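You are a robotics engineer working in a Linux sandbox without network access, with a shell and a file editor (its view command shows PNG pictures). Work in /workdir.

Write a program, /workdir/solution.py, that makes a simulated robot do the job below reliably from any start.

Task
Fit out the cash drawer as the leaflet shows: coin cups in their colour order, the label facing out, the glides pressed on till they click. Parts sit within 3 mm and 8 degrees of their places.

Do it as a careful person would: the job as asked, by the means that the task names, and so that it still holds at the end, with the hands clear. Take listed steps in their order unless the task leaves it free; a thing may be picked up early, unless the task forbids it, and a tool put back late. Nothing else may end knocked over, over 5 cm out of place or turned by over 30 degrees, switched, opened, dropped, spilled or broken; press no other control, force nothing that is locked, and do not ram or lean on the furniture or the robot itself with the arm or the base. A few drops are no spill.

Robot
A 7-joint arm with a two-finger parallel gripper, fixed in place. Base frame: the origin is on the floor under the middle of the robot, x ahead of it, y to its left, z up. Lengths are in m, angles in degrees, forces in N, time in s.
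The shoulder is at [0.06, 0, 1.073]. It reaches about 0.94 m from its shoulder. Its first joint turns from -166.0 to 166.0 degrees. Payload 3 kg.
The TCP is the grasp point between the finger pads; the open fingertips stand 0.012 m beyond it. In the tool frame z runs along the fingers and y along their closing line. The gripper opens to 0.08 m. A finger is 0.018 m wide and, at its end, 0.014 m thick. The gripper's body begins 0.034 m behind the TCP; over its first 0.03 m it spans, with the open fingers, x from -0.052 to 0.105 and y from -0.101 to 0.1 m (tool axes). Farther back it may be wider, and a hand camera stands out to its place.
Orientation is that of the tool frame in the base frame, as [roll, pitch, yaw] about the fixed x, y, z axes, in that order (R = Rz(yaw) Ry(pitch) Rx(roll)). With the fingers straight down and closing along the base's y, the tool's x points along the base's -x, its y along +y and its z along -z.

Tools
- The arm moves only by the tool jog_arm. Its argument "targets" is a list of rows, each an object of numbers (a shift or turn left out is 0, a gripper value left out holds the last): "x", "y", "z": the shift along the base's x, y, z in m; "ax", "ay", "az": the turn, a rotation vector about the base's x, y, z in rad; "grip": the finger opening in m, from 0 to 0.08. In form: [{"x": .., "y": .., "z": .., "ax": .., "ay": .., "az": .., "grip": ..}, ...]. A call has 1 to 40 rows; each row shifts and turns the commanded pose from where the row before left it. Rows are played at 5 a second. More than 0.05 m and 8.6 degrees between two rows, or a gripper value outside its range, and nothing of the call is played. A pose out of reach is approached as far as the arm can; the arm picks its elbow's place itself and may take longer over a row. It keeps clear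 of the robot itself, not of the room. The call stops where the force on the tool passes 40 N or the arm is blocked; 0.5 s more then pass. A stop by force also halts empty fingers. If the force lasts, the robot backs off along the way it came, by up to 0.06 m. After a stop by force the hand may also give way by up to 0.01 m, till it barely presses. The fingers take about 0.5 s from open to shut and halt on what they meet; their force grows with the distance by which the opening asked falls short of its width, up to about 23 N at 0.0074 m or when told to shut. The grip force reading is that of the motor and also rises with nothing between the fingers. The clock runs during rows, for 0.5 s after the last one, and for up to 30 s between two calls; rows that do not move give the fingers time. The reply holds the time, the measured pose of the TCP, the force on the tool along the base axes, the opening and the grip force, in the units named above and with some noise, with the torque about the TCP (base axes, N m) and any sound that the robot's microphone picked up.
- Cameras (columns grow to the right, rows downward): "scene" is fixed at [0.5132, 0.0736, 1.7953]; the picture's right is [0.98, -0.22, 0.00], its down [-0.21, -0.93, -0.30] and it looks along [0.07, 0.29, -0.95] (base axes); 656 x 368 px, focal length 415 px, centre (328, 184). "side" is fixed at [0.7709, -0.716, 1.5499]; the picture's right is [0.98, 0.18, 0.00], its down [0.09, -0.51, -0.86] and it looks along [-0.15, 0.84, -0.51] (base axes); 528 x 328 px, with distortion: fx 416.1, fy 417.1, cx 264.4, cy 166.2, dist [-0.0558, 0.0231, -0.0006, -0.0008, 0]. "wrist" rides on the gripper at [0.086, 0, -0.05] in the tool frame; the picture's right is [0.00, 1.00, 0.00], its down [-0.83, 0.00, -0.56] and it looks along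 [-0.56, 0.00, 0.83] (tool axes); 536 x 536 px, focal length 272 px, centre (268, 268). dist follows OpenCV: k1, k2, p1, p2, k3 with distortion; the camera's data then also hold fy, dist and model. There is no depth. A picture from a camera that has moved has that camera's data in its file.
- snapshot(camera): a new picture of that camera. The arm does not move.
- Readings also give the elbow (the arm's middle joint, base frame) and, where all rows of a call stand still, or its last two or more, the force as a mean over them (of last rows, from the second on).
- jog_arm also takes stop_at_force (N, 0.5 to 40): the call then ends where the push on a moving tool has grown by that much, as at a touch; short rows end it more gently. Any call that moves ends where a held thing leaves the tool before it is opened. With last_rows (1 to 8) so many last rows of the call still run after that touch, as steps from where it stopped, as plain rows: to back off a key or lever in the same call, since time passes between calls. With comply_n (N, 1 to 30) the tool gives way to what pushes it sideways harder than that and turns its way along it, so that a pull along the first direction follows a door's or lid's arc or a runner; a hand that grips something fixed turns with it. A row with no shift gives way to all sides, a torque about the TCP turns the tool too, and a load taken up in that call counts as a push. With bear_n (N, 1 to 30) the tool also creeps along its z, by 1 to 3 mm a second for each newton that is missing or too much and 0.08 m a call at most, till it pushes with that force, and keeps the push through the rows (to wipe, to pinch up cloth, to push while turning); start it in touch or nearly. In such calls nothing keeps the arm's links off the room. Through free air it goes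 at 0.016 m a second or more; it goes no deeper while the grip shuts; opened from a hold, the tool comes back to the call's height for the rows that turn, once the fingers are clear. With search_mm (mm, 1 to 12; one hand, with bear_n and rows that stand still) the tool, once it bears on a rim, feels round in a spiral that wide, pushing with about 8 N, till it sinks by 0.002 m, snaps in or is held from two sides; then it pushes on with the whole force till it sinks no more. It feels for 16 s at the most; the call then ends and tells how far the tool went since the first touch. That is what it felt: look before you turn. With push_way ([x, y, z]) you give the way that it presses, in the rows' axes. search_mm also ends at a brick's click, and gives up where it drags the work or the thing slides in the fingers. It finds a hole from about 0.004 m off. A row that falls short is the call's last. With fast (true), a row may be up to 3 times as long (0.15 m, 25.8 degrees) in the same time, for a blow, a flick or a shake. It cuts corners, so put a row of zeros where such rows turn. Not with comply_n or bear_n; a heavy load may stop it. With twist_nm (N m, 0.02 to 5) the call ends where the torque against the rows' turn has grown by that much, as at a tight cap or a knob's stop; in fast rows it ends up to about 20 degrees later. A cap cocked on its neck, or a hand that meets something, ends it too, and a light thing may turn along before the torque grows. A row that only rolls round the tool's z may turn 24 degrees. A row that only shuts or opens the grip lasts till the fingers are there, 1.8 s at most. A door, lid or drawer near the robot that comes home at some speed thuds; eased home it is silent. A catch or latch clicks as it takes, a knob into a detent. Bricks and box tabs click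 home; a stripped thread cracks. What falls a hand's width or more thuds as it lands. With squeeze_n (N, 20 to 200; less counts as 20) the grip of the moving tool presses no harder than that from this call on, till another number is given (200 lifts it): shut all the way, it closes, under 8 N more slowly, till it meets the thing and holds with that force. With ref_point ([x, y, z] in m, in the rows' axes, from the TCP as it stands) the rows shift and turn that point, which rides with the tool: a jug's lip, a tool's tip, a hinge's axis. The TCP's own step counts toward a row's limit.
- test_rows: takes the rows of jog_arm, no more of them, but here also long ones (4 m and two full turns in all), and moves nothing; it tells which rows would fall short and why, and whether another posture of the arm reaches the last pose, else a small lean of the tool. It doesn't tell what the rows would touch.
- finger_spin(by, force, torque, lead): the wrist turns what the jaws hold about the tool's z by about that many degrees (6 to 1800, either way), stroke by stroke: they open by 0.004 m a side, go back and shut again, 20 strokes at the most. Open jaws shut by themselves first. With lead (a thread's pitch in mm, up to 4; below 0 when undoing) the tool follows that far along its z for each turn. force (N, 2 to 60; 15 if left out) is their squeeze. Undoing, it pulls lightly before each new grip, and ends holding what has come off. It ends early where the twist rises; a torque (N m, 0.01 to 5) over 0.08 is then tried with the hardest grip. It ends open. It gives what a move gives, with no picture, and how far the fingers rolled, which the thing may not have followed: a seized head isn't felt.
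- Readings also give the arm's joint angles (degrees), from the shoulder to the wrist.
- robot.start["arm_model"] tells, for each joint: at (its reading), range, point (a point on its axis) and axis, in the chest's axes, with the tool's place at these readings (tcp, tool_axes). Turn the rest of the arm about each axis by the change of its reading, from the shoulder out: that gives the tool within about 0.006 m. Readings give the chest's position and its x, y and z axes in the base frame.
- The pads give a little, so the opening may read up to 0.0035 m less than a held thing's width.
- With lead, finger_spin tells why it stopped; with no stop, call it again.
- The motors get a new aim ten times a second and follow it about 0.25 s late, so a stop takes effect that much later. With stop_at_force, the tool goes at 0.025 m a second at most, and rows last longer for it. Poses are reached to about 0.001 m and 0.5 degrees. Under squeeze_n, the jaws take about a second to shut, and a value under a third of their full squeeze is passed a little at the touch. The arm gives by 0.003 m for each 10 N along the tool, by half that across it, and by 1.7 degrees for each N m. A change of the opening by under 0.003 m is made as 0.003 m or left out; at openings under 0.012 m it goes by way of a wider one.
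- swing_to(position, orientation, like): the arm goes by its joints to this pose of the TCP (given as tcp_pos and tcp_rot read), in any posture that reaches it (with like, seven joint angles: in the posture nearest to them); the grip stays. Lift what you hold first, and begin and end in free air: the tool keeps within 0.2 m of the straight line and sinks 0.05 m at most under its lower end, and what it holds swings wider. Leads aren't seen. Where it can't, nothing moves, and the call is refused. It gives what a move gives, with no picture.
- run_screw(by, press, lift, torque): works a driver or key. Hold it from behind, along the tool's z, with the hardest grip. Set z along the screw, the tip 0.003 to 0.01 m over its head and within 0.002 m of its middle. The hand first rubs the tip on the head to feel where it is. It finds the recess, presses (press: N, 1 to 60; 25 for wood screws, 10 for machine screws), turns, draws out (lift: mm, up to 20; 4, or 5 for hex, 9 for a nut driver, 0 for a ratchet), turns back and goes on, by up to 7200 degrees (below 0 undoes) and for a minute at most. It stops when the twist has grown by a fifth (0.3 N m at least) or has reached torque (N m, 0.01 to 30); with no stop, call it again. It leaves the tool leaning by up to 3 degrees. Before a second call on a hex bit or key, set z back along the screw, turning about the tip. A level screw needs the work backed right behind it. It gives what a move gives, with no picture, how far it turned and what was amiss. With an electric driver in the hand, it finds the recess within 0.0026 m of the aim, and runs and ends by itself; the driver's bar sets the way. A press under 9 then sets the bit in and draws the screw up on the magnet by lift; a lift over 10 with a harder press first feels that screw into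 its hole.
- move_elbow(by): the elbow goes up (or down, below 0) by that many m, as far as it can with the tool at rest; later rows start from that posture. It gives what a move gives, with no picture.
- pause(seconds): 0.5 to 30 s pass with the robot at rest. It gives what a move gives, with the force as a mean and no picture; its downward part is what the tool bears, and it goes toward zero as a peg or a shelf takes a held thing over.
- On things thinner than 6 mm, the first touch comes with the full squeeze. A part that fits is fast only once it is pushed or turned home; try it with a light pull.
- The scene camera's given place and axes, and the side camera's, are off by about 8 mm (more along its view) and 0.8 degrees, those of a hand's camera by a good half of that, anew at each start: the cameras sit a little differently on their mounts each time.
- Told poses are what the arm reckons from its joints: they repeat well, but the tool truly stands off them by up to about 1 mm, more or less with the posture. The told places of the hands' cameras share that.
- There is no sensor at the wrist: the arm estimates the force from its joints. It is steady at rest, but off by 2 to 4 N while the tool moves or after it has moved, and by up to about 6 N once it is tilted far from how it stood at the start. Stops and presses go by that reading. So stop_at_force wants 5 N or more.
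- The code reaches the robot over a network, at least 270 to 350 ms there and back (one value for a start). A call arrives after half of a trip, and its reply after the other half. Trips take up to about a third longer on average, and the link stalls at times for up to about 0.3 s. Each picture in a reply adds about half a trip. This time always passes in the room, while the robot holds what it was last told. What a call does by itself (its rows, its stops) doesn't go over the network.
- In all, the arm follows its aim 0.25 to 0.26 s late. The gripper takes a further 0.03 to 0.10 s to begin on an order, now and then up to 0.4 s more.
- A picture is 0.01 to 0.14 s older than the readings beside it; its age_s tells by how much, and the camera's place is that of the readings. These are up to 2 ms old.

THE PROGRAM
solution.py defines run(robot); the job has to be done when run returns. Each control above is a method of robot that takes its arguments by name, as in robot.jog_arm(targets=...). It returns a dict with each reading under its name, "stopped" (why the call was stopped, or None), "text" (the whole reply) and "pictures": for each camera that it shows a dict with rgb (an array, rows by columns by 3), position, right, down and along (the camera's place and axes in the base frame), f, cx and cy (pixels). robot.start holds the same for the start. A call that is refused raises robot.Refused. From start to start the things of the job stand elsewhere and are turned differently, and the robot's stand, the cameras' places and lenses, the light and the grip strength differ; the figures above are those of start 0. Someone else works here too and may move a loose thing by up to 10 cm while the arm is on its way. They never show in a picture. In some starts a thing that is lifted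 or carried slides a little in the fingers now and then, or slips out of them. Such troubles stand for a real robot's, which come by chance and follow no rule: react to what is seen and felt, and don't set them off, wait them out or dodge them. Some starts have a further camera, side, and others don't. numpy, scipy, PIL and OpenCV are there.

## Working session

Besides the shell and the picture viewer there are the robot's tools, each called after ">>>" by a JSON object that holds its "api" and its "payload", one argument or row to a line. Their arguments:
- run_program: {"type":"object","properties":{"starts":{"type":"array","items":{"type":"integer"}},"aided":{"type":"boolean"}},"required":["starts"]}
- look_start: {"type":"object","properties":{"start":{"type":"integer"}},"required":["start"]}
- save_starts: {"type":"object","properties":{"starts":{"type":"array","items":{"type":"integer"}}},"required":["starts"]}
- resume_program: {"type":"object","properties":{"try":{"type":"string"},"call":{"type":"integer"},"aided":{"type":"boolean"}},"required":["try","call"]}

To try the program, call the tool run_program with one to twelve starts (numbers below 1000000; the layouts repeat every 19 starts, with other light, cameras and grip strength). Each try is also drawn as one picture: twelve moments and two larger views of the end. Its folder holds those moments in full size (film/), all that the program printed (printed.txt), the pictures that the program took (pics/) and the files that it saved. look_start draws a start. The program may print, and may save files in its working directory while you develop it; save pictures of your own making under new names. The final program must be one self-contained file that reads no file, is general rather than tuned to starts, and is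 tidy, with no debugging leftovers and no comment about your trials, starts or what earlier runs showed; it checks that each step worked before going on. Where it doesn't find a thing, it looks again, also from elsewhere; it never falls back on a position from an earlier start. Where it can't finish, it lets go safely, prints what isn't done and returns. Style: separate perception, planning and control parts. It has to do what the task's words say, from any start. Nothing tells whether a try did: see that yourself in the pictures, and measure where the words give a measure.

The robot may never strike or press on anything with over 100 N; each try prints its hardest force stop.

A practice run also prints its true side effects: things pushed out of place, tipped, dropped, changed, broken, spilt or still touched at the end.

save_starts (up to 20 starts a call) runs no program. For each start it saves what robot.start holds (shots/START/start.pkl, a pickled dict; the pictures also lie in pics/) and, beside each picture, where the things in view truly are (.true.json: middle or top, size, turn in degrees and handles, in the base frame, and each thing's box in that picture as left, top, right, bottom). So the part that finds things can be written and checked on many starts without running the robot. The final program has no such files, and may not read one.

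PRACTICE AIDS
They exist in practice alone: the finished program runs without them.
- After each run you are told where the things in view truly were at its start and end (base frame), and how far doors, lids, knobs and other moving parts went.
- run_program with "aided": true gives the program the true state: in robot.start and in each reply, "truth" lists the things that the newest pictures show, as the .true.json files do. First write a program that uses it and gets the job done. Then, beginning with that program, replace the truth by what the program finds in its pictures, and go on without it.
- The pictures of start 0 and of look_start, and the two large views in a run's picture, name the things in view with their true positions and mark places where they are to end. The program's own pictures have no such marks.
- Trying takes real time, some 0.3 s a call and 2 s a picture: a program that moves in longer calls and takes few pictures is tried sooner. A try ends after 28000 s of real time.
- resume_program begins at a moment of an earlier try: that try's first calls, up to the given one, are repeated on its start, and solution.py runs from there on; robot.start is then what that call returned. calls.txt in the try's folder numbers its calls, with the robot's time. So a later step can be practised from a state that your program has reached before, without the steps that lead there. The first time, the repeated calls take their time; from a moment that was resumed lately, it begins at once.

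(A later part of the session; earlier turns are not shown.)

```bash
cd /workdir; ls runs | tail -20; grep -n -m1 "stops so far" runs/023_start4/log.txt | cut -c1-600
```

```text
017_start11
017_start2
017_start3
017_start5
017_start6
018_start11
019_start12
019_start13
019_start15
019_start7
019_start8
019_start9
020_start1
020_start2
020_start3
021_start3
022_start1
023_start4
023_start5
023_start6
464:[434] jog_arm 31 {'stop_at_force': 38} [-155.83  -72.61   72.39] F [0.9, -1.1, 4.2] op 0.0 stops so far: 1, the hardest at 156 N | stopped in row 27: the force on the tool passed its limit at 156 N (the readings are from after the stop); the commanded pose is now the measured one
```

```bash
cd /workdir; sed -n 440,468p runs/023_start4/log.txt | cut -c1-260
```

```text
[414] jog_arm 17  [-154.42  -76.     95.79] F [1.7, -2.0, 0.4] op 0.0146 
[416] pic 89 t=1218.1 q=[23.0, 22.2, 35.1, 134.4, -26.1, 29.6, 14.0]
  in_hand [ 0.01  0.38 -0.09  1.45 -0.01  0.  ] [(np.float64(0.41), 22)] est-true [  -0.03 -155.37   26.29] tilt 0
  drawer_in [ 0.07  0.23 -0.41] [ 0.04 -0.01 -0.03] 0.84 280
[417] jog_arm 5 {'stop_at_force': 8.0} [-155.06  -75.65   85.09] F [1.5, 0.1, 0.3] op 0.0146 
[418] jog_arm 5 {'stop_at_force': 8.0} [-154.63  -75.79   79.89] F [0.9, -1.8, 1.4] op 0.0146 
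[419] jog_arm 3 {'stop_at_force': 8.0} [-155.27  -75.58   79.79] F [1.9, -0.5, 0.9] op 0.0146 
[420] jog_arm 8 {'stop_at_force': 8.0} [-155.55  -76.     72.19] F [1.6, -0.9, 0.9] op 0.0146 stopped in row 8: the force on the tool changed by as much as was asked; the commanded pose now lies on the row's line, as far along as the tool got
  INSERTED glide [-0.09  0.14  2.19 -0.15 -0.21  0.04]
[421] jog_arm 1  [-155.41  -76.     72.19] F [1.7, -1.0, 0.8] op 0.0258 
[422] jog_arm 5  [-155.55  -76.28  112.79] F [0.6, -0.8, 0.0] op 0.0258 
[423] jog_arm 1  [-155.55  -76.14  112.69] F [0.7, -0.9, -0.4] op 0.0 
[424] jog_arm 1  [-154.64  -77.35  112.59] F [2.1, -1.9, -1.0] op 0.0 
[425] jog_arm 5 {'stop_at_force': 8.0} [-154.42  -76.85   91.09] F [0.3, -0.4, 2.2] op 0.0 
[426] jog_arm 29 {'stop_at_force': 32} [-156.33  -71.12   78.09] F [1.8, 0.2, 0.3] op 0.0 stopped in row 24: the force on the tool changed by as much as was asked; the commanded pose now lies on the row's line, as far along as the tool got
[427] jog_arm 4  [-156.19  -70.98  103.19] F [1.3, -0.8, -1.5] op 0.0 
  PRESSED glide 32 0.26
[428] jog_arm 1  [-154.99  -76.71  102.99] F [0.9, -0.9, 0.9] op 0.0 
[429] jog_arm 5 {'stop_at_force': 8.0} [-155.2   -77.91   91.19] F [2.1, 0.3, 2.1] op 0.0 
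[430] jog_arm 31 {'stop_at_force': 37} [-157.24  -69.64   77.99] F [0.5, -0.5, 1.4] op 0.0 stopped in row 26: the force on the tool changed by as much as was asked; the commanded pose now lies on the row's line, as far along as the tool got
[431] jog_arm 4  [-156.82  -69.49  103.19] F [1.5, -1.0, -1.4] op 0.0 
  PRESSED glide 37 0.18
[432] jog_arm 1  [-155.34  -76.78  102.99] F [2.0, 0.2, -0.3] op 0.0 
[433] jog_arm 4 {'stop_at_force': 8.0} [-155.55  -76.43   91.19] F [1.2, -1.2, 0.9] op 0.0 
[434] jog_arm 31 {'stop_at_force': 38} [-155.83  -72.61   72.39] F [0.9, -1.1, 4.2] op 0.0 stops so far: 1, the hardest at 156 N | stopped in row 27: the force on the tool passed its limit at 156 N (the readings are from after the stop); the commanded pose is 
[435] jog_arm 4  [-156.19  -72.96   96.69] F [1.6, -1.0, -0.1] op 0.0 stops so far: 1, the hardest at 156 N
  PRESSED glide 38 -5.41
  SECURE glide False [0. 0. 0. 0. 0. 0.]
[436] jog_arm 1  [-154.99  -76.99  123.99] F [1.0, -1.4, 0.1] op 0.0 stops so far: 1, the hardest at 156 N
```

```bash
cd /workdir; cat src/00_head.py src/10_geometry.py src/20_shapes.py src/25_kinds.py
```

```text
"""Fits out the cash drawer as its leaflet shows.

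The program has four parts: the shapes of the things, perception (finding those shapes in
pictures), planning (grasps that the arm can reach and that touch nothing) and control (the arm
and the steps of the job).
"""

import collections
import contextlib
import dataclasses
import functools
import itertools
import math

import cv2
import numpy as np
from scipy.ndimage import map_coordinates
from scipy.optimize import least_squares
from scipy.spatial import ConvexHull
from scipy.spatial.transform import Rotation


class Setback(Exception):
    """A step did not work."""
# ----------------------------------------------------------------------------
# Geometry helpers.  Lengths are in mm, angles in degrees, poses are 4x4.
# ----------------------------------------------------------------------------

X, Y, Z = np.eye(3)


def pose(position=(0, 0, 0), turn=(0, 0, 0)):
    """A pose from a position and a rotation vector."""
    T = np.eye(4)
    T[:3, :3] = cv2.Rodrigues(np.radians(np.asarray(turn, float)))[0]
    T[:3, 3] = position
    return T


def upright(x, y, z, yaw=0.0):
    return pose((x, y, z), (0, 0, yaw))


def offset(six):
    return pose(six[:3], six[3:6])


def inverse(T):
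    out = np.eye(4)
    out[:3, :3] = T[:3, :3].T
    out[:3, 3] = -T[:3, :3].T @ T[:3, 3]
    return out


def apply(T, points):
    return np.asarray(points, float) @ T[:3, :3].T + T[:3, 3]


def turn_of(R):
    """The rotation vector of a rotation matrix or pose."""
    return Rotation.from_matrix(R[:3, :3]).as_rotvec(degrees=True)


def yaw_of(T):
    return math.degrees(math.atan2(T[1, 0], T[0, 0]))


def tilt_of(T):
    return math.degrees(math.acos(np.clip(T[2, 2], -1, 1)))


def about(pivot, six):
    """A shift and a turn about the pivot."""
    return pose(pivot) @ offset(six) @ pose(-np.asarray(pivot, float))


def levelled(T, pivot=(0, 0, 0)):
    """The upright pose with the same yaw that has the pivot at the same place."""
    return upright(*apply(T, pivot), yaw_of(T)) @ pose(-np.asarray(pivot, float))


def change(a, b):
    """The shift and the rotation vector that lead from pose a to pose b."""
    return np.r_[b[:3, 3] - a[:3, 3], turn_of(b[:3, :3] @ a[:3, :3].T)]


def steps(a, b, length, angle=7.0):
    """Poses on the straight way from a to b, no more than that length and angle apart."""
    way = change(a, b)
    count = max(1, math.ceil(max(np.linalg.norm(way[:3]) / length, np.linalg.norm(way[3:]) / angle)))
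    return [moved(a, way * (i + 1) / count) for i in range(count)]


def moved(T, six):
    """The pose shifted and turned about its own origin, along the base's axes."""
    out = offset(six) @ T
    out[:3, 3] = T[:3, 3] + six[:3]
    return out


def wrap(angle, period=360.0):
    return (angle + period / 2) % period - period / 2


def unit(v):
    v = np.asarray(v, float)
    return v / np.maximum(np.linalg.norm(v, axis=-1, keepdims=True), 1e-12)


def shifted(T, by):
    out = T.copy()
    out[:3, 3] += by
    return out


def grid(*axes):
    """All combinations of the values on the axes, one a row."""
    return np.stack(np.meshgrid(*axes, indexing="ij"), -1).reshape(-1, len(axes)).astype(float)


def span(half, step):
    n = int(round(half / step))
    return np.arange(-n, n + 1) * step


def circle(radius, z, count=24):
    turn = np.radians(np.arange(count) * 360 / count)
    return np.c_[radius * np.cos(turn), radius * np.sin(turn), np.full(count, z)]


def rounded(half_x, half_y, radius, z):
    """The corners of a level rectangle with round corners, anticlockwise."""
    arcs = apply(upright(0, 0, 0, 11.25), circle(radius / math.cos(math.radians(11.25)), z, 16))
    return arcs + np.sign(arcs) * (half_x - radius, half_y - radius, 0)


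class Shape:
    """A rigid thing as a camera sees it: edges, round flanks, and solids that hide them.

    An edge's light is 1 where its left side is the brighter one, -1 where its right side is,
    and 0 where either may be.
    """

    def __init__(self, spacing=2.0):
        self.spacing = spacing
        self.points = np.zeros((0, 3))
        self.tangents = np.zeros((0, 3))
        self.lights = np.zeros(0)
        self.flanks = []
        self.bodies = []
        self.solids = []
        self.corners = []
        self.margin = 0.7

    def _add(self, points, tangents, light):
        self.lights = np.r_[self.lights, np.full(len(points), light)]
        self.points = np.vstack([self.points, points])
        self.tangents = np.vstack([self.tangents, unit(tangents)])
        return self

    def _stations(self, length):
        n = max(2, int(length / self.spacing))
        return (np.arange(n)[:, None] + 0.5) / n

    def line(self, a, b, light=0):
        a, b = np.array(a, float), np.array(b, float)
        s = self._stations(np.linalg.norm(b - a))
        return self._add(a + s * (b - a), np.tile(b - a, (len(s), 1)), light)

    def path(self, corners, light=0, closed=False):
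        for a, b in zip(corners, list(corners[1:]) + ([corners[0]] if closed else [])):
            self.line(a, b, light)
        return self

    def ring(self, centre, radius, light=0, axes=(X, Y), arc=(0, 360)):
        n = max(int(abs(arc[1] - arc[0]) / 24), int(np.radians(abs(arc[1] - arc[0])) * radius / self.spacing))
        a = np.radians(arc[0] + (arc[1] - arc[0]) * (np.arange(n)[:, None] + 0.5) / n)
        return self._add(centre + radius * (np.cos(a) * axes[0] + np.sin(a) * axes[1]),
                         np.cos(a) * axes[1] - np.sin(a) * axes[0], light)

    def flank(self, a, b, radius, light=0, radius_b=None):
        """The two outlines of a cylinder or cone from a to b; light is 1 if it is brighter than the ground."""
        self.flanks.append((np.array(a, float), np.array(b, float), radius, radius_b or radius, light))
        return self

    def hull(self, corners):
        self.solids.append(np.unique(ConvexHull(corners).equations.round(6), axis=0))
        self.corners.append(np.asarray(corners, float))
        return self

    def body(self, corners, light=0):
        """A convex solid that shows by its silhouette; light is 1 if it is brighter than the ground."""
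        self.bodies.append((np.asarray(corners, float), light))
        return self.hull(corners)

    def block(self, low, high):
        return self.hull(grid(*zip(low, high)))

    def rod(self, a, b, radius):
        a, b = np.array(a, float), np.array(b, float)
        side = np.linalg.svd((b - a)[None])[2][1:]
        rim = circle(radius, 0, 12)[:, :2] @ side
        return self.hull(np.vstack([a + rim, b + rim]))

    def box(self, low, high):
        """A solid block with all its edges."""
        corners = grid(*zip(low, high))
        for i, j in itertools.combinations(range(8), 2):
            if np.count_nonzero(corners[i] != corners[j]) == 1:
                self.line(corners[i], corners[j])
        return self.block(low, high)

    def hides(self, points, eye, margin=-0.3):
        """Which points have one of the solids, grown by margin, between them and the eye."""
        hidden = np.zeros(len(points), bool)
        for planes in self.solids:
            at_point = points @ planes[:, :3].T + planes[:, 3] - margin
            at_eye = planes[:, :3] @ eye + planes[:, 3] - margin
            cross = at_point / np.where(at_point == at_eye, 1e-9, at_point - at_eye)
            enter = np.where(at_point > 0, np.where(at_eye > 0, 2, cross), 0).max(1)
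            leave = np.where((at_point <= 0) & (at_eye > 0), cross, 1).min(1)
            hidden |= enter < leave
        return hidden

    def distance(self, points):
        """About how far the nearest of the points is from the solids; below zero inside them."""
        return min((points @ planes[:, :3].T + planes[:, 3]).max(1).min() for planes in self.solids)

    def outline(self, eye):
        """Points, tangents and lights of all that shows from the eye."""
        points, tangents, lights = [self.points], [self.tangents], [self.lights]
        for a, b, ra, rb, light in self.flanks:
            axis = unit(b - a)
            across = (eye - a) - axis * ((eye - a) @ axis)
            cos = max(ra, rb) / max(np.linalg.norm(across), 1e-6)
            s = self._stations(np.linalg.norm(b - a))
            for side in (-1, 1) if cos < 0.8 else ():
                out = cos * unit(across) + side * math.sqrt(1 - cos ** 2) * np.cross(axis, unit(across))
                start, run = a + ra * out, b - a + (rb - ra) * out
                points.append(start + s * run)
                tangents.append(np.tile(unit(run), (len(s), 1)))
                lights.append(np.full(len(s), side * light))
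        for corners, light in self.bodies:
            ahead = unit(corners.mean(0) - eye)
            right = np.linalg.svd(ahead[None])[2][1]
            local = (corners - eye) @ np.c_[right, np.cross(right, ahead), ahead]
            rim = corners[cv2.convexHull((local[:, :2] / local[:, 2:]).astype(np.float32), returnPoints=False)[:, 0]]
            runs = np.roll(rim, -1, 0) - rim
            ends = np.cumsum(np.linalg.norm(runs, axis=1))
            s = self._stations(ends[-1])[:, 0] * ends[-1]
            side = np.searchsorted(ends, s)
            points.append(rim[side] + runs[side] - (ends[side] - s)[:, None] * unit(runs[side]))
            tangents.append(unit(runs[side]))
            lights.append(np.full(len(s), light))
        points, tangents, lights = np.vstack(points), np.vstack(tangents), np.concatenate(lights)
        shown = ~self.hides(points, eye)
        return points[shown], tangents[shown], lights[shown]
# ----------------------------------------------------------------------------
# The shapes of the things
#
# The drawer's frame lies on the table under the middle of its tray: x to the right, y to the
# rear.  A part's frame lies at the middle of its foot and has the drawer's axes once it is fitted.
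# ----------------------------------------------------------------------------

RIM, FLOOR, FRONT = 53.0, 6.0, -121.85
CELLS = (-108.0, -36.0, 36.0, 108.0)
CROSS_GUIDES, LONG_GUIDE, PIN_ROW = (-72.0, 0.0, 72.0), -46.75, 84.0
POCKET, HOLDER, SOCKETS = (89.95, -110.8), (-91.9, -123.6), (0.0, -128.2)
STUDS = [(x, y) for y in (80.1, -76.8) for x in (-155.1, 155.1)]


def drawer_shape():
    shape = Shape(2.5)
    x, y, (px, py), hx = 143.35, 99.77, POCKET, HOLDER[0]
    shape.line((-148, FRONT, RIM), (px - 9, FRONT, RIM), 1).line((px + 9, FRONT, RIM), (148, FRONT, RIM), 1)
    shape.line((-140, -y, RIM), (140, -y, RIM), -1).line((-140, y, RIM), (140, y, RIM), 1)
    shape.line((-140, 102.95, RIM), (140, 102.95, RIM), -1).line((-140, FRONT, 3.3), (140, FRONT, 3.3), 1)
    shape.path([(px + a, py + b, RIM) for a, b in
                ((-6.6, -7.4), (-15.4, -7.4), (-15.4, 7.4), (15.4, 7.4), (15.4, -7.4), (6.6, -7.4))], 1)
    shape.block((-152, FRONT, 0), (152, -y, RIM)).block((-146, y, 0), (146, 103, RIM))
    for side in (-1, 1):
        shape.line((side * 164, -97, 52.85), (side * 164, 98, 52.85), side)
        shape.line((side * x, -97, RIM), (side * x, 97, RIM), -side)
        shape.line((side * 152.1, -120, RIM), (side * 152.1, -102, RIM), side)
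        shape.line((px + side * 6.6, FRONT, 37), (px + side * 6.6, FRONT, 52))
        shape.block((side * x, -y, 0), (side * 164, 103, 52.85))
        socket = np.array([side * 32, SOCKETS[1], 0])
        shape.ring(socket + 37.15 * Z, 3.2, -1).flank(socket + 16 * Z, socket + 33 * Z, 6.7)
        shape.rod(socket + 14 * Z, socket + 36.5 * Z, 6.6)
        shape.line((hx + side * 28.2, -128.4, 17), (hx + side * 28.2, -128.4, 42))
        shape.line((hx + side * 22.75, -128.4, 20), (hx + side * 22.75, -128.4, 40))
        shape.block((hx + side * 22.75, -128.4, 15.4), (hx + side * 28.2, FRONT, 41))
        for wall in (-1, 1):
            shape.line((side * 138, LONG_GUIDE + wall * 1.3, 10), (side * 138, LONG_GUIDE + wall * 1.3, 42), wall * side)
            for guide in CROSS_GUIDES:
                shape.line((guide + wall * 1.3, side * 95, 10), (guide + wall * 1.3, side * 95, 42), -wall * side)
    for cell in CELLS:
        shape.flank((cell, PIN_ROW, 14), (cell, PIN_ROW, 40), 2.95)
    for stud in STUDS:
        shape.flank((*stud, 54), (*stud, 59), 2.4).rod((*stud, RIM), (*stud, 61), 2.3)
    return shape


def leaflet_shape():
    """The room that the leaflet and its stand take up behind the drawer."""
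    return Shape().hull([(x, y, z) for x in (-225, 225) for y, z in ((128, 0), (132, 40), (277, 322), (330, 0))])


def divider_shape(half, slots=()):
    shape = Shape(2.0)
    cuts = [-half] + [slot + side * 3.8 for slot in slots for side in (-1, 1)] + [half]
    for a, b in zip(cuts[::2], cuts[1::2]):
        shape.line((a + 1, -1, 44), (b - 1, -1, 44), 1).line((a + 1, 1, 44), (b - 1, 1, 44), -1)
    for x, y in grid((-half, half), (-1, 1)):
        shape.line((x, y, 20), (x, y, 43))
    return shape.block((-half, -1, 0), (half, 1, 44))


def plate_ends(length, height):
    """The two ends of a plate's bright top edge."""
    shape = Shape(0.25)
    for side in (-1, 1):
        shape.line((side * length / 2, -0.6, height), (side * length / 2, 0.6, height), side)
    return shape


def plate_corners(length, height):
    """The four corners of a plate that is seen edge-on."""
    shape = Shape(0.25)
    for x, z in grid((-length / 2, length / 2), (0, height)):
        shape.line((x, -0.6, z), (x, 0.6, z))
    return shape.block((-length / 2, -1, 0), (length / 2, 1, height))


def weight_shape():
    shape = Shape(2.0)
    shape.ring(36.8 * Z, 3.25, -1).body(np.vstack([circle(7, 2), circle(7, 36.1), circle(6.2, 36.9)]))
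    shape.ring(2 * Z, 11.1, -1, arc=(0, 180)).line((-8, -76.1, 2), (8, -76.1, 2), -1)
    shape.line((14.5, -64, 2), (11.1, 0, 2), -1).line((-11.1, 0, 2), (-14.5, -64, 2), -1)
    tongue = np.vstack([circle(11.1, 0), [(-14.5, -68, 0), (-9, -76.1, 0), (9, -76.1, 0), (14.5, -68, 0)]])
    return shape.hull(np.vstack([tongue, tongue + 2 * Z]))


def cup_shape():
    shape = Shape(2.5)
    shape.body(np.vstack([rounded(28.3, 20.3, 5.3, 0.2), rounded(30, 22, 7, 2.8), rounded(30, 22, 7, 33.4)]))
    shape.path(rounded(28.27, 20.23, 5.5, 33.65), -1, closed=True)
    return shape.body(grid((-1.4, 1.4), (-19, 19), (33, 45.7)))


def barrel_shape():
    """The lock's barrel, with the lock's body as a bare solid."""
    barrel = np.vstack([circle(5.9, 0), circle(5.9, 4.6), circle(5, 5.5)])
    return Shape(1.5).block((-15, -7, 0), (15, 7, 30)).body(apply(pose((0, -7, 18.45), (90, 0, 0)), barrel))


def lock_shape():
    shape = barrel_shape().path([(-15, -7, 30), (15, -7, 30), (15, 7, 30), (-15, 7, 30)], closed=True)
    for x, y in grid((-15, 15), (-7, 7)):
        shape.line((x, y, 12), (x, y, 29))
    return shape.box((-7.8, -1.8, 30), (7.8, 1.8, 44))


def label_shape():
    shape = Shape(1.5)
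    shape.line((-24, -1, 38), (24, -1, 38), 1).line((-24, 1, 38), (24, 1, 38), -1)
    for x, y in grid((-25, 25), (-1, 1)):
        shape.line((x, y, 12), (x, y, 37))
    return shape.block((-25, -1, 0), (25, 1, 38))


def pull_shape():
    """The pull's frame lies midway between the tips of its pins."""
    shape = Shape(1.5)
    for x in (-32, 32):
        shape.ring((x, 0, 29.25), 3.95).flank((x, 0, 21), (x, 0, 27.5), 5.4).rod((x, 0, 20), (x, 0, 28.5), 5.3)
        shape.flank((x, 0, 12), (x, 0, 19), 2.95).rod((x, 0, 0), (x, 0, 20), 2.9)
        shape.flank((x, -7, 24.25), (x, -19, 24.25), 3.9).rod((x, 0, 24.25), (x, -24, 24.25), 3.8)
    return shape.flank((-24, -26.1, 24.25), (24, -26.1, 24.25), 3.9).rod((-30, -26.1, 24.25), (30, -26.1, 24.25), 3.8)


def glide_shape():
    return Shape(1.5).ring(12 * Z, 6.85).body(np.vstack([circle(8, 0), circle(8, 10.7), circle(6.85, 12)]))


FINGERTIP = 12.0


def finger_shape(opening):
    """The two fingers, in the tool frame."""
    shape, gap = Shape(), opening / 2
    shape.margin = 0.0
    for side in (-1, 1):
        shape.block((-10, side * (gap - 0.3), -10), (10, side * (gap + 14.5), 12))
        shape.hull(np.vstack([grid((-10.5, 10.5), side * (gap + np.array([5, 15.5])), [-6]),
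                              grid((-12, 12), side * (gap + np.array([13, 27])), [-24]),
                              grid((-12, 12), side * (gap + np.array([13, 29])), [-40])]))
    return shape


@functools.cache
def hand_points(opening):
    """Points on the hand wherever it could come to touch something, in the tool frame."""
    def skin(low, high, step=6.0):
        points = grid(*(np.linspace(a, b, max(2, math.ceil(abs(b - a) / step) + 1)) for a, b in zip(low, high)))
        return points[((points == low) | (points == high)).any(1)]

    gap = opening / 2
    fingers = np.vstack([skin((-9, gap, -6), (9, gap + 14, 12), 3)]
                        + [skin((-11, gap + out - 8, z), (11, gap + out, z - 0.1))
                           for out, z in ((17, -11), (20.5, -16), (24, -21), (27, -26))])
    return np.vstack([fingers, fingers * (1, -1, 1), skin((-23, -101, -40), (23, 101, -34)),
                      skin((68, -17, -85), (105, 17, -44)), skin((-52, -60, -85), (-30, 60, -42), 8),
                      skin((-45, -104, -150), (35, 104, -60), 25), skin((-55, -55, -300), (55, 55, -150), 40)])


DRAWER, LEAFLET = drawer_shape(), leaflet_shape()
@dataclasses.dataclass(eq=False)
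class Kind:
    """A kind of part: how it looks, where the kit keeps it, how it is held and how it is fitted."""

    name: str
    shape: Shape
    store: tuple         # the side of the drawer on which its board lies: x0, x1, y0, y1
    levels: tuple        # the heights at which its foot may stand
    period: float        # the turn after which it is the same again; 0 if it is round
    places: list         # its places in the drawer
    grip: tuple          # the point by which it is held
    headings: tuple      # the ways that the hand may face there
    width: float         # its width between the fingers
    tips: float          # the fingertips stay above this height on it
    sway: tuple          # how far it may be turned in the hand, about the tool's axes
    mouth: float         # the height of its foot at which it enters its place
    play: float          # how well it has to be lined up there
    entered: float       # the height of its foot below which it may be let go
    push: float = 0.0    # the force with which it is pressed home; 0 if it just stands there
    crown: tuple = ()    # the point at which it is pressed
    paints: tuple = ()   # the colours that its main body may have
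    sag: float = 0.0     # how far it leans about its x on its board
    leeway: float = 0.0  # how much higher it may be gripped where there is little room
    lowest: float = 0.0  # the height of its foot at which the fingers come down on the drawer
    lead: tuple = ()     # a way in, corner first and along the walls: x, y, height of its foot, turn about y
    stands: "Kind" = None      # for a part that has fallen over: its kind when it stands,
    fall: np.ndarray = dataclasses.field(default_factory=pose)    # and the pose of that kind's frame in this one's

    @property
    def sort(self):
        return self.stands or self

    @property
    def corners(self):
        return np.vstack(self.shape.corners)

    def samples(self):
        """Its corners, and points between them."""
        return np.vstack([np.linspace(a, a[np.linalg.norm(a[:, None] - a, axis=2).argmax(1)], 8).reshape(-1, 3)
                          for a in self.shape.corners])

    @property
    def size(self):
        return np.ptp(self.corners, axis=0)

    @property
    def opening(self):
        return min(80.0, max(self.width + 10, 15))

    @property
    def is_plate(self):
        return self.size[1] < 3

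    @property
    def is_long(self):
        return self.size[0] > 150

    @property
    def is_loose(self):
        return len(self.levels) > 1

    def grasped(self, opening):
        return max(0.35 * self.width, self.width - 4) < opening < self.width + 2


LEFT, RIGHT, AHEAD = (-480, -170, -270, 170), (175, 440, -270, 150), (-170, 170, -250, -145)
IN_SLOT, LOOSE, ALL_ROUND = (5,), (0, 6, 12, 18), tuple(range(0, 360, 10))
SLOT_DEPTH = 13.0

LONG_DIVIDER = Kind(
    "long divider", divider_shape(142, CROSS_GUIDES), LEFT, IN_SLOT, 180, [upright(0, LONG_GUIDE, FLOOR)],
    grip=(0, 0, 28), headings=(0, 180), width=2, tips=16, sway=(0.15, 0.3, 0.1),
    mouth=RIM, play=0.5, entered=17, push=10, crown=(36, 0, 44), leeway=12)
CROSS_DIVIDER = Kind(
    "cross divider", divider_shape(99), LEFT, IN_SLOT, 360, [upright(x, 0, FLOOR, 90) for x in CROSS_GUIDES],
    grip=(-20, 0, 28), headings=(0,), width=2, tips=16, sway=(0.15, 0.3, 0.1),
    mouth=RIM, play=0.5, entered=17, push=10, crown=(0, 0, 44), leeway=12)
WEIGHT = Kind(
    "note weight", weight_shape(), RIGHT, LOOSE, 360, [upright(x, PIN_ROW, FLOOR) for x in CELLS],
    grip=(0, 0, 31), headings=ALL_ROUND, width=14, tips=5, sway=(0.3, 1.2, 3),
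    mouth=45, play=0.5, entered=28, paints=("brass",), leeway=4)
CUP = Kind(
    "coin cup", cup_shape(), RIGHT, LOOSE, 180, [upright(x, -73.75, FLOOR) for x in CELLS],
    grip=(0, 0, 34), headings=(90, 270), width=3, tips=15, sway=(0.3, 0.7, 0.3),
    mouth=RIM, play=0.6, entered=26, paints=("red", "yellow", "green", "blue"), leeway=6)
LOCK = Kind(
    "lock", lock_shape(), AHEAD, (0, *IN_SLOT, 12, 18), 360, [upright(*POCKET, 23)],
    grip=(0, 0, 42), headings=(0, 180), width=3.6, tips=32.5, sway=(0.2, 0.7, 0.2),
    mouth=RIM, play=0.3, entered=40, push=20, crown=(0, 0, 44), paints=("brass",))
LABEL = Kind(
    "label", label_shape(), AHEAD, IN_SLOT, 360, [upright(*HOLDER, 18.6)],
    grip=(0, 0, 35), headings=(0, 180), width=2, tips=20, sway=(0.2, 0.5, 0.2),
    mouth=RIM + 2.5, play=0.45, entered=35.5, push=15, crown=(0, 0, 38), lowest=RIM + 13.5 - 35,
    lead=((1.5, -0.9, 49.5, -5), (1.5, 0.5, 46.5, -5), (1.5, 0.5, 43.3, -5), (-0.8, 0.5, 43.3, -5),
          (-0.7, 0.5, 39.5, -4), (0, 0, 36, 0)))
PULL = Kind(
    "pull", pull_shape(), AHEAD, IN_SLOT, 360, [upright(*SOCKETS, 17.15)],
    grip=(0, -16.5, 25), headings=(90,), width=71.8, tips=14.5, sway=(1, 2, 0.5),
    mouth=37.2, play=0.4, entered=28, push=20, crown=(0, -6, 29.25), sag=3)
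GLIDE = Kind(
    "glide", glide_shape(), LEFT, LOOSE, 0, [upright(*stud, RIM) for stud in STUDS],
    grip=(0, 0, 12), headings=ALL_ROUND, width=16, tips=1.3, sway=(0.3, 1.5, 0.01),
    mouth=61, play=0.45, entered=57.5, push=32, crown=(0, 0, 12), paints=("white",), leeway=3)
KINDS = (LONG_DIVIDER, CROSS_DIVIDER, WEIGHT, CUP, LOCK, LABEL, PULL, GLIDE)


def fallen(kind, spin, tip, waist, width, headings=(0, 180), roll=0):
    """A kind as it lies after a fall: spun about its z, then tipped about y, along which it is gripped at its waist."""
    fall = pose(turn=(roll, 0, 0)) @ pose(turn=(0, tip, 0)) @ upright(0, 0, 0, spin) @ pose(-np.array(waist))
    fall = shifted(fall, -apply(fall, kind.corners)[:, 2].min() * Z)
    shape = Shape(1.5)
    for corners in kind.shape.corners:
        shape.body(apply(fall, corners))
    return dataclasses.replace(kind, shape=shape, levels=LOOSE, period=0 if tip == 180 else 360, grip=apply(fall, waist),
                               headings=headings, width=width, tips=1.5, leeway=3, stands=kind, fall=fall)


FALLEN = [fallen(GLIDE, 0, 90, (0, 0, 6), 14.5, (0, 180, 90, 270)), fallen(GLIDE, 0, 180, (0, 0, 6), 16, ALL_ROUND[::3]),
          *(fallen(WEIGHT, 0, tip, (0, 0, 26), 14, roll=-3) for tip in (96, -96)),
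          *(fallen(CUP, spin, 90, (0, 0, 22), width) for spin, width in ((90, 60), (0, 44))),
          *(fallen(LOCK, 90, tip, (0, 0, 22), 30) for tip in (90, -90)),
          *(fallen(LOCK, 0, tip, (0, -2.75, 21), 19.5) for tip in (90, -90))]
```

```bash
cd /workdir; cat src/30_pictures.py src/35_search.py src/40_drawer.py src/45_colours.py
```

```text
# ----------------------------------------------------------------------------
# Perception: pictures, and fitting shapes to their edges
# ----------------------------------------------------------------------------

GAMMA = 2.2


class Picture:
    """A camera picture with its pose and, for the hand camera, the hand that shows in it."""

    def __init__(self, data, tool=None, opening=None):
        self.rgb = np.asarray(data["rgb"])
        self.size = np.array(self.rgb.shape[1::-1])
        u, _, vt = np.linalg.svd(np.c_[data["right"], data["down"], data["along"]])
        self.told = np.eye(4)
        self.told[:3, :3] = u @ vt
        self.told[:3, 3] = 1000 * np.asarray(data["position"])
        self.camera = self.told
        self.focal = np.array([data["f"], data.get("fy", data["f"])])
        self.centre = np.array([data["cx"], data["cy"]]) - 0.5
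        self.distortion = data.get("dist")
        self.tool, self.opening = tool, opening
        self.blockers = [] if tool is None else [(finger_shape(opening), tool)]
        self.tone = np.sqrt(self.rgb.astype(np.float32) + 8) * 16
        self.linear = (self.rgb.astype(np.float32) + 8) ** GAMMA
        self._gradients = {}

    def mounted(self, correction):
        """Applies the correction of the camera's mount."""
        self.camera = self.told @ correction
        return self

    @property
    def eye(self):
        return self.camera[:3, 3]

    def pixels(self, local):
        """Pixels of points given in the camera's frame."""
        n = local[..., :2] / np.maximum(local[..., 2:], 1e-3)
        if self.distortion is not None:
            r2 = np.minimum((n ** 2).sum(-1, keepdims=True), 1.5)
            n = n * (1 + self.distortion[0] * r2 + self.distortion[1] * r2 ** 2)
        return n * self.focal + self.centre

    def project(self, points):
        return self.pixels(apply(inverse(self.camera), points))

    def rays(self, pixels):
        n = (np.asarray(pixels, float) - self.centre) / self.focal
        return np.concatenate([n, np.ones_like(n[..., :1])], -1) @ self.camera[:3, :3].T

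    def on_level(self, pixels, z):
        """Where the rays through the pixels meet the level z."""
        rays = self.rays(pixels)
        return self.eye + rays * (z - self.eye[2]) / np.minimum(rays[..., 2:], -1e-6)

    def inside(self, pixels, border=5):
        return ((pixels > border) & (pixels < self.size - 1 - border)).all(-1)

    def shows(self, points, others=()):
        """Which points lie in the picture with neither the hand nor the other things before them."""
        shown = self.inside(self.project(points))
        for shape, T in itertools.chain(self.blockers, others):
            back = inverse(T)
            shown[shown] = ~shape.hides(apply(back, points[shown]), apply(back, self.eye), shape.margin)
        return shown

    def colours(self, points):
        """The colours at points of the base frame."""
        px = self.project(points).astype(np.float32).reshape(-1, points.shape[-2], 2)
        return cv2.remap(self.rgb, px, None, cv2.INTER_LINEAR).reshape(points.shape).astype(np.float32)

    def gradients(self, blur):
        """Products of the colour gradients (xx, xy, yy), and the gradient of brightness."""
        if blur not in self._gradients:
            smooth = cv2.GaussianBlur(self.tone, (0, 0), blur)
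            gx, gy = (cv2.Sobel(smooth, cv2.CV_32F, *d) / 8 for d in ((1, 0), (0, 1)))
            self._gradients[blur] = (np.dstack([(a * b).mean(2) for a, b in ((gx, gx), (gx, gy), (gy, gy))]),
                                     np.dstack([gx.mean(2), gy.mean(2)]))
        return self._gradients[blur]

    def contrast(self, pixels, normals, lights, blur):
        """From 0 to 1: how clearly an edge with these normals and lights passes through the pixels."""
        px = pixels.astype(np.float32).reshape(-1, pixels.shape[-2], 2)
        g, slope = (cv2.remap(m, px, None, cv2.INTER_LINEAR).reshape(pixels.shape[:-1] + (-1,))
                    for m in self.gradients(blur))
        nx, ny = normals[..., 0], normals[..., 1]
        across = g[..., 0] * nx * nx + 2 * g[..., 1] * nx * ny + g[..., 2] * ny * ny
        clear = np.sqrt(np.maximum(across - 2 * (g[..., 0] + g[..., 2] - across), 0))
        clear = np.where(lights * (slope[..., 0] * nx + slope[..., 1] * ny) < 0, 0.1 * clear, clear)
        return clear / (clear + 6.0 / (0.8 + blur))

    def edges_near(self, pixels, normals, lights, reach):
        """For each pixel, the distance along its normal to the edge that stands out, and its strength."""
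        taps = span(reach + 1.5, 0.5)
        along = normals[:, ::-1] * (1, -1)
        px = (pixels[:, None, None] + taps[:, None, None] * normals[:, None, None]
              + span(2, 1)[:, None] * along[:, None, None])
        samples = cv2.remap(self.linear, px.astype(np.float32).reshape(len(px), -1, 2), None,
                            cv2.INTER_CUBIC, borderMode=cv2.BORDER_REPLICATE)
        profile = samples.reshape(len(px), len(taps), -1, 3).mean(2)
        rise = (profile[:, 4:] - profile[:, :-4] + profile[:, 3:-1] - profile[:, 1:-3]) / 3
        slope, taps = np.sqrt((rise ** 2).mean(2)), taps[3:-3]
        left, mid, right = slope[:, :-2], slope[:, 1:-1], slope[:, 2:]
        level = np.maximum(profile[:, 3:-3].mean(2), 1.0)
        merit = np.where((mid >= left) & (mid > right), mid, 0) * 8 / GAMMA * level ** (0.5 / GAMMA - 1)
        merit[lights[:, None] * rise[:, 1:-1].sum(2) < 0] = 0
        best = (np.sqrt(merit) * np.exp(-0.5 * (taps / (0.8 * reach)) ** 2)).argmax(1)
        left, mid, right, merit = (a[np.arange(len(px)), best] for a in (left, mid, right, merit))
        fine = 0.25 * (left - right) / np.minimum(left - 2 * mid + right, -1e-6)
        return taps[best] + np.clip(fine, -0.25, 0.25), merit


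class Sighting:
    """The part of a shape's outline that shows in a picture when the shape stands at a pose."""

    def __init__(self, picture, shape, T, others=()):
        self.picture = picture
        points, tangents, lights = shape.outline(apply(inverse(T), picture.eye))
        self.total = len(points)
        shown = picture.shows(apply(T, points), others)
        self.points, self.tangents, self.lights = points[shown], tangents[shown], lights[shown]

    def image(self, T):
        """Pixels and their normals for a pose, or for a stack of poses, in the base frame."""
        local = inverse(self.picture.camera) @ T
        R, t = np.swapaxes(local[..., :3, :3], -1, -2), local[..., None, :3, 3]
        pixels = self.picture.pixels(self.points @ R + t)
        run = self.picture.pixels((self.points + 0.1 * self.tangents) @ R + t) - pixels
        return pixels, unit(run[..., ::-1] * (1, -1))

    def scores(self, poses, blur):
        """Mean edge contrast along the outline for each pose."""
        if len(self.points) == 0:
            return np.zeros(len(poses))
        chunks = np.array_split(poses, 1 + len(poses) * len(self.points) // 200000)
        return np.concatenate([self.picture.contrast(*self.image(c), self.lights, blur).mean(1) for c in chunks])

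    def match(self, T, reach):
        """Pairs the outline with the nearest edges of the picture."""
        self.pixels, self.normals = self.image(T)
        self.distance, self.strength = np.zeros(0), np.zeros(0)
        if len(self.points):
            self.distance, self.strength = self.picture.edges_near(self.pixels, self.normals, self.lights, reach)
        self.weight = np.clip((self.strength - 1.0) / 4.0, 0, 1)
        return self

    def misfit(self, T):
        pixels = self.picture.pixels(apply(inverse(self.picture.camera) @ T, self.points))
        return ((pixels - self.pixels) * self.normals).sum(1) - self.distance


class Fit:
    """What a fit found: its parameters, their covariance, and how much of the outline lay on edges."""

    def __init__(self, x, covariance, good):
        self.x, self.covariance = x, covariance
        self.count, self.support = int(good.sum()), good.sum() / max(len(good), 1)


def fit_edges(views, placement, prior, start=None, reaches=(4, 2.5, 2)):
    """Finds the parameters that lay shapes on the pictures' edges.

    views are (picture, shape, hiding things); placement(x) gives one pose for each of them;
    prior is the spread that each parameter is expected to have about zero.
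    """
    prior = np.asarray(prior, float)
    x = np.zeros(len(prior)) if start is None else np.array(start, float)
    for reach in reaches:
        seen = [Sighting(p, shape, T, others).match(T, reach)
                for (p, shape, others), T in zip(views, placement(x))]

        def misfit(at):
            return np.concatenate([s.misfit(T) for s, T in zip(seen, placement(at))])

        trust = np.concatenate([s.weight for s in seen])
        error = misfit(x)
        J = np.stack([(misfit(x + 0.01 * e) - error) / 0.01 for e in np.eye(len(x))], 1)
        step = np.zeros(len(x))
        for scale in np.geomspace(reach / 2, reach / 4, 8):
            w = 2.0 * trust / (1 + ((error + J @ step) / scale) ** 2) ** 2
            H = J.T @ (J * w[:, None]) + np.diag(prior ** -2)
            step = -np.linalg.solve(H, J.T @ (w * error) + x / prior ** 2)
        x, error = x + step, error + J @ step
    return Fit(x, np.linalg.inv(H), (abs(error) < 1.0) & (trust > 0.2))
def sweep(pictures, shape, frame, region, levels, yaws, cell, blur, count=6, others=(), apart=(12, 12)):
    """The likeliest upright poses of a shape in a region (x0, x1, y0, y1) of a frame, by its edges.

    Gives (evidence, pose) pairs, the best first, that lie this far apart along the shape's x or y.
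    """
    pad = int(np.linalg.norm(np.vstack(shape.corners)[:, :2], axis=1).max() / cell) + 3
    xs, ys = (low + cell * np.arange(-pad, int((high - low) / cell) + 1 + pad) for low, high in (region[:2], region[2:]))
    nx, ny, ground = len(xs) - 2 * pad, len(ys) - 2 * pad, grid(xs, ys, [0]).reshape(len(xs), len(ys), 3)
    storey = max(cell, 3.0)

    @functools.cache
    def layer(picture, height):
        points = apply(frame, ground + height * storey * Z)
        shown = picture.shows(points[::2, ::2].reshape(-1, 3), others).reshape(points[::2, ::2].shape[:2])
        pixels = picture.project(points)
        runs = [(picture.project(points + 0.1 * axis) - pixels).astype(np.float32) for axis in frame[:3, :3].T]
        return pixels, runs, shown.repeat(2, 0).repeat(2, 1)[:len(xs), :len(ys)]

    @functools.cache
    def response(picture, height, heading, light):
        pixels, runs, shown = layer(picture, height)
        run = runs[2] if heading is None else math.cos(heading) * runs[0] + math.sin(heading) * runs[1]
        return np.where(shown, picture.contrast(pixels, unit(run[..., ::-1] * (1, -1)), light, blur) - 0.25, 0).astype(np.float32)

    best, choice = np.full((nx, ny), -np.inf), np.zeros((nx, ny, 2))
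    for yaw in yaws:
        turn = upright(0, 0, 0, yaw)
        middle = frame @ upright(np.mean(region[:2]), np.mean(region[2:]), np.mean(levels), yaw)
        marks = []
        for picture in pictures:
            points, tangents, lights = shape.outline(apply(inverse(middle), picture.eye))
            pick = np.unique(np.linspace(0, len(points) - 1, 90).astype(int))
            for point, tangent, light in zip(apply(turn, points[pick]), apply(turn, tangents[pick]), lights[pick]):
                half, step = divmod(round(math.atan2(tangent[1], tangent[0]) * 8 / math.pi), 8)
                heading, sense = (None, np.sign(tangent[2])) if abs(tangent[2]) > 0.7 else (step * math.pi / 8, (-1) ** half)
                marks.append((picture, point[2], heading, light * sense, *(pad + np.round(point[:2] / cell).astype(int))))
        for level in levels:
            total = np.zeros((nx, ny), np.float32)
            for picture, z, heading, light, i, j in marks:
                total += response(picture, round((level + z) / storey), heading, light)[i:i + nx, j:j + ny]
            total *= len(pictures) / len(marks)
            choice[total > best] = level, yaw
            best = np.maximum(best, total)
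    found, places = [], ground[pad:pad + nx, pad:pad + ny]
    while len(found) < count and best.max() > 0:
        i, j = np.unravel_index(best.argmax(), best.shape)
        T = upright(*places[i, j, :2], *choice[i, j])
        found.append((best[i, j], frame @ T))
        best[(abs(apply(inverse(T), places)[..., :2]) < apart).all(-1)] = 0
    return found


def settle(pictures, shape, T, prior, others=(), reaches=(4, 2.5, 2), pivot=(0, 0, 0)):
    """Refines a shape's pose; prior is its spread along and about the shape's own axes. Gives the pose and the fit."""
    def placement(x):
        return [T @ about(pivot, x)] * len(pictures)

    fit = fit_edges([(picture, shape, others) for picture in pictures], placement, np.maximum(prior, 1e-3), reaches=reaches)
    return placement(fit.x)[0], fit


def faintest(pictures, shape, T, others):
    """The least contrast that a shape's outline has in those of the pictures that should show most of it."""
    sightings = [Sighting(picture, shape, T, others) for picture in pictures]
    return min((s.scores(T[None], 0.8)[0] for s in sightings if len(s.points) >= 24), default=0.25)
# ----------------------------------------------------------------------------
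# Perception: the drawer, and the true seat of the hand camera
# ----------------------------------------------------------------------------

POSTURE_ERROR = np.repeat([0.4, 0.05], 3)


def spot_drawer(pictures, shoulder):
    """Rough poses of whatever looks like the drawer within the arm's reach, the likeliest first."""
    region = (shoulder[0] - 850, shoulder[0] + 850, shoulder[1] - 850, shoulder[1] + 850)
    found = []
    for picture in pictures:
        levels = shoulder[2] - np.arange(250, 450, 40)
        for _, T in sweep([picture], DRAWER, np.eye(4), region, levels, np.arange(0, 360, 3), 7, 1.4, count=4, apart=(15, 15)):
            T, fit = settle([picture], DRAWER, T, (10, 10, 30, 0, 0, 3), reaches=(4, 3, 2, 2))
            if fit.support > 0.7 and fit.count > 300:
                found.append((fit.support, T))
    return [T for _, T in sorted(found, key=lambda item: -item[0])]


def sight_drawer(picture, drawer, prior, others=(), reaches=(4, 2.5, 2)):
    """Where the drawer seems to be in one picture; the fit's parameters are the camera's displacement."""
    seen = inverse(picture.camera) @ drawer

    def placement(x):
        return [picture.camera @ inverse(offset(x)) @ seen]

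    fit = fit_edges([(picture, DRAWER, others)], placement, prior, reaches=reaches)
    return placement(fit.x)[0], fit


def catch_drawer(picture, guess, room):
    """Like sight_drawer, from a guess that may be off by room."""
    tries = sweep([picture], DRAWER, guess, (-room, room, -room, room), span(room, 6), span(room / 10, 1), 3, 2.0, count=3)
    sights = [sight_drawer(picture, T, np.repeat([10, 1.0], 3), reaches=(6, 4, 2.5, 2)) for _, T in tries]
    sights = [sight for sight in sights if sight[1].support > 0.55 and sight[1].count > 80]
    return max(sights, key=lambda sight: sight[1].support, default=None)


def calibrate(sights, guess):
    """The camera mount's correction and the drawer's pose that explain (picture, seen pose, fit) best."""
    scales = [np.linalg.cholesky(np.linalg.inv(3 * fit.covariance + np.diag(POSTURE_ERROR ** 2))).T for *_, fit in sights]

    def misfit(x):
        rows = [x[:6] / (6, 6, 12, 0.6, 0.6, 0.6)]
        for (picture, seen, _), scale in zip(sights, scales):
            camera = guess @ upright(*x[6:]) @ inverse(seen) @ picture.camera
            error = inverse(camera) @ picture.told @ offset(x[:6])
            rows.append(scale @ np.r_[error[:3, 3], turn_of(error)])
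        return np.concatenate(rows)

    x = least_squares(misfit, least_squares(misfit, np.zeros(10)).x, loss="soft_l1", f_scale=2.0).x
    return offset(x[:6]), guess @ upright(*x[6:])
# ----------------------------------------------------------------------------
# Perception: colours, and the leaflet
# ----------------------------------------------------------------------------

# For each colour: its range of hue, its range of saturation, and its least brightness.
PAINTS = {"red": (335, 378, 0.35, 1, 0.03), "yellow": (38, 70, 0.38, 1, 0.03), "green": (80, 170, 0.22, 1, 0.03),
          "blue": (195, 255, 0.28, 1, 0.03), "brass": (33, 52, 0.48, 1, 0.1), "white": (0, 361, 0, 0.22, 0.35)}


def painted(rgb, name, strictness=1.0):
    """Which of the white-balanced pixels have a colour."""
    hsv = cv2.cvtColor((rgb / 255).astype(np.float32).reshape(-1, 1, 3), cv2.COLOR_RGB2HSV).reshape(rgb.shape)
    (low, high, least, most, darkest), (hue, saturation, value) = PAINTS[name], np.moveaxis(hsv, -1, 0)
    return ((hue - low) % 360 < high - low) & (saturation >= least * strictness) & (saturation <= most) & (value > darkest)


def surface_colours(pictures, T, points, others=()):
    """The colours at those of a thing's points that show in the pictures."""
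    points = apply(T, points)
    return np.vstack([p.colours(points)[p.shows(points, others)] for p in pictures])


def paint_of(pictures, kind, T, others, white):
    """Which of its kind's colours a part's main body shows at this pose, or None."""
    body = kind.shape.corners[0]
    core = body.mean(0) + grid(*[span(0.3, 0.15)] * 3) * np.ptp(body, axis=0)
    colours = surface_colours(pictures, T, core, others) / white
    share, name = max((painted(colours, name).mean(), name) for name in kind.paints) if len(colours) else (0, None)
    return name if share > 0.3 else None


def bore_is_on_top(pictures, T, others):
    """Whether the pictures show a glide's dark bore at the end that this pose takes for its top."""
    votes = 0.0
    for picture in pictures:
        facing = unit(apply(inverse(T), picture.eye))[2]
        middle, rim = (surface_colours([picture], T, circle(radius, 12 * (facing > 0), 8), others) for radius in (1, 5))
        if abs(facing) > 0.25 and len(middle) and len(rim):
            votes += facing * (0.75 - np.median(middle) / max(np.median(rim), 1))
    return votes > 0


def leaflet_patches(picture, drawer, mask):
    """The largest patches of a mask that lie on the leaflet, as (how far right, centre, area)."""
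    mask = cv2.morphologyEx(mask.astype(np.uint8), cv2.MORPH_CLOSE, np.ones((3, 3)))
    _, _, stats, centres = cv2.connectedComponentsWithStats(mask)
    eye, rays, areas = apply(inverse(drawer), picture.eye), picture.rays(centres) @ drawer[:3, :3], stats[:, 4]
    keep = np.flatnonzero(LEAFLET.hides(eye + 1000 * rays, eye) & (areas > 20) & (areas < 3000))
    return [(rays[i, 0] / rays[i, 1], centres[i], areas[i]) for i in keep[np.argsort(-areas[keep])][:7]]


def read_cup_order(picture, drawer, white):
    """The cups' colours from left to right in the leaflet's drawings of the drawer, or None."""
    smooth = cv2.GaussianBlur(picture.rgb.astype(np.float32), (0, 0), 1.0) / white
    votes = collections.Counter()
    for strictness in (0.7, 1.0, 1.3):
        masks = {name: painted(smooth, name, strictness) & (smooth.max(2) > 20) for name in CUP.paints}
        patches = [[(*patch, name) for patch in leaflet_patches(picture, drawer, mask)] for name, mask in masks.items()]
        for row in itertools.product(*patches):
            _, centres, areas, names = zip(*sorted(row, key=lambda patch: patch[0]))
            gaps = np.diff(centres, axis=0)
            pitch = np.linalg.norm(gaps.mean(0))
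            even = np.linalg.norm(gaps - gaps.mean(0), axis=1).max() < 0.25 * pitch
            if even and max(areas) < 2.2 * min(areas) and pitch < 1.9 * math.sqrt(np.mean(areas)):
                votes[names] += sum(areas)
    order, weight = (votes.most_common(1) or [(None, 0)])[0]
    return order if weight > 0.75 * sum(votes.values()) else None


def print_on(pictures, T):
    """How strongly print shows on the front of a label at this pose."""
    points = apply(T, grid(span(17, 0.7), [-1], np.arange(17, 24)))
    marks = [0.0]
    for picture in pictures:
        if unit(apply(inverse(T), picture.eye))[1] < -0.2 and picture.shows(points).all():
            tone = np.log(picture.colours(points)[:, 1] + 8).reshape(-1, 7)
            marks.append(abs(tone[4:] - tone[:-4]).mean())
    return max(marks)
```

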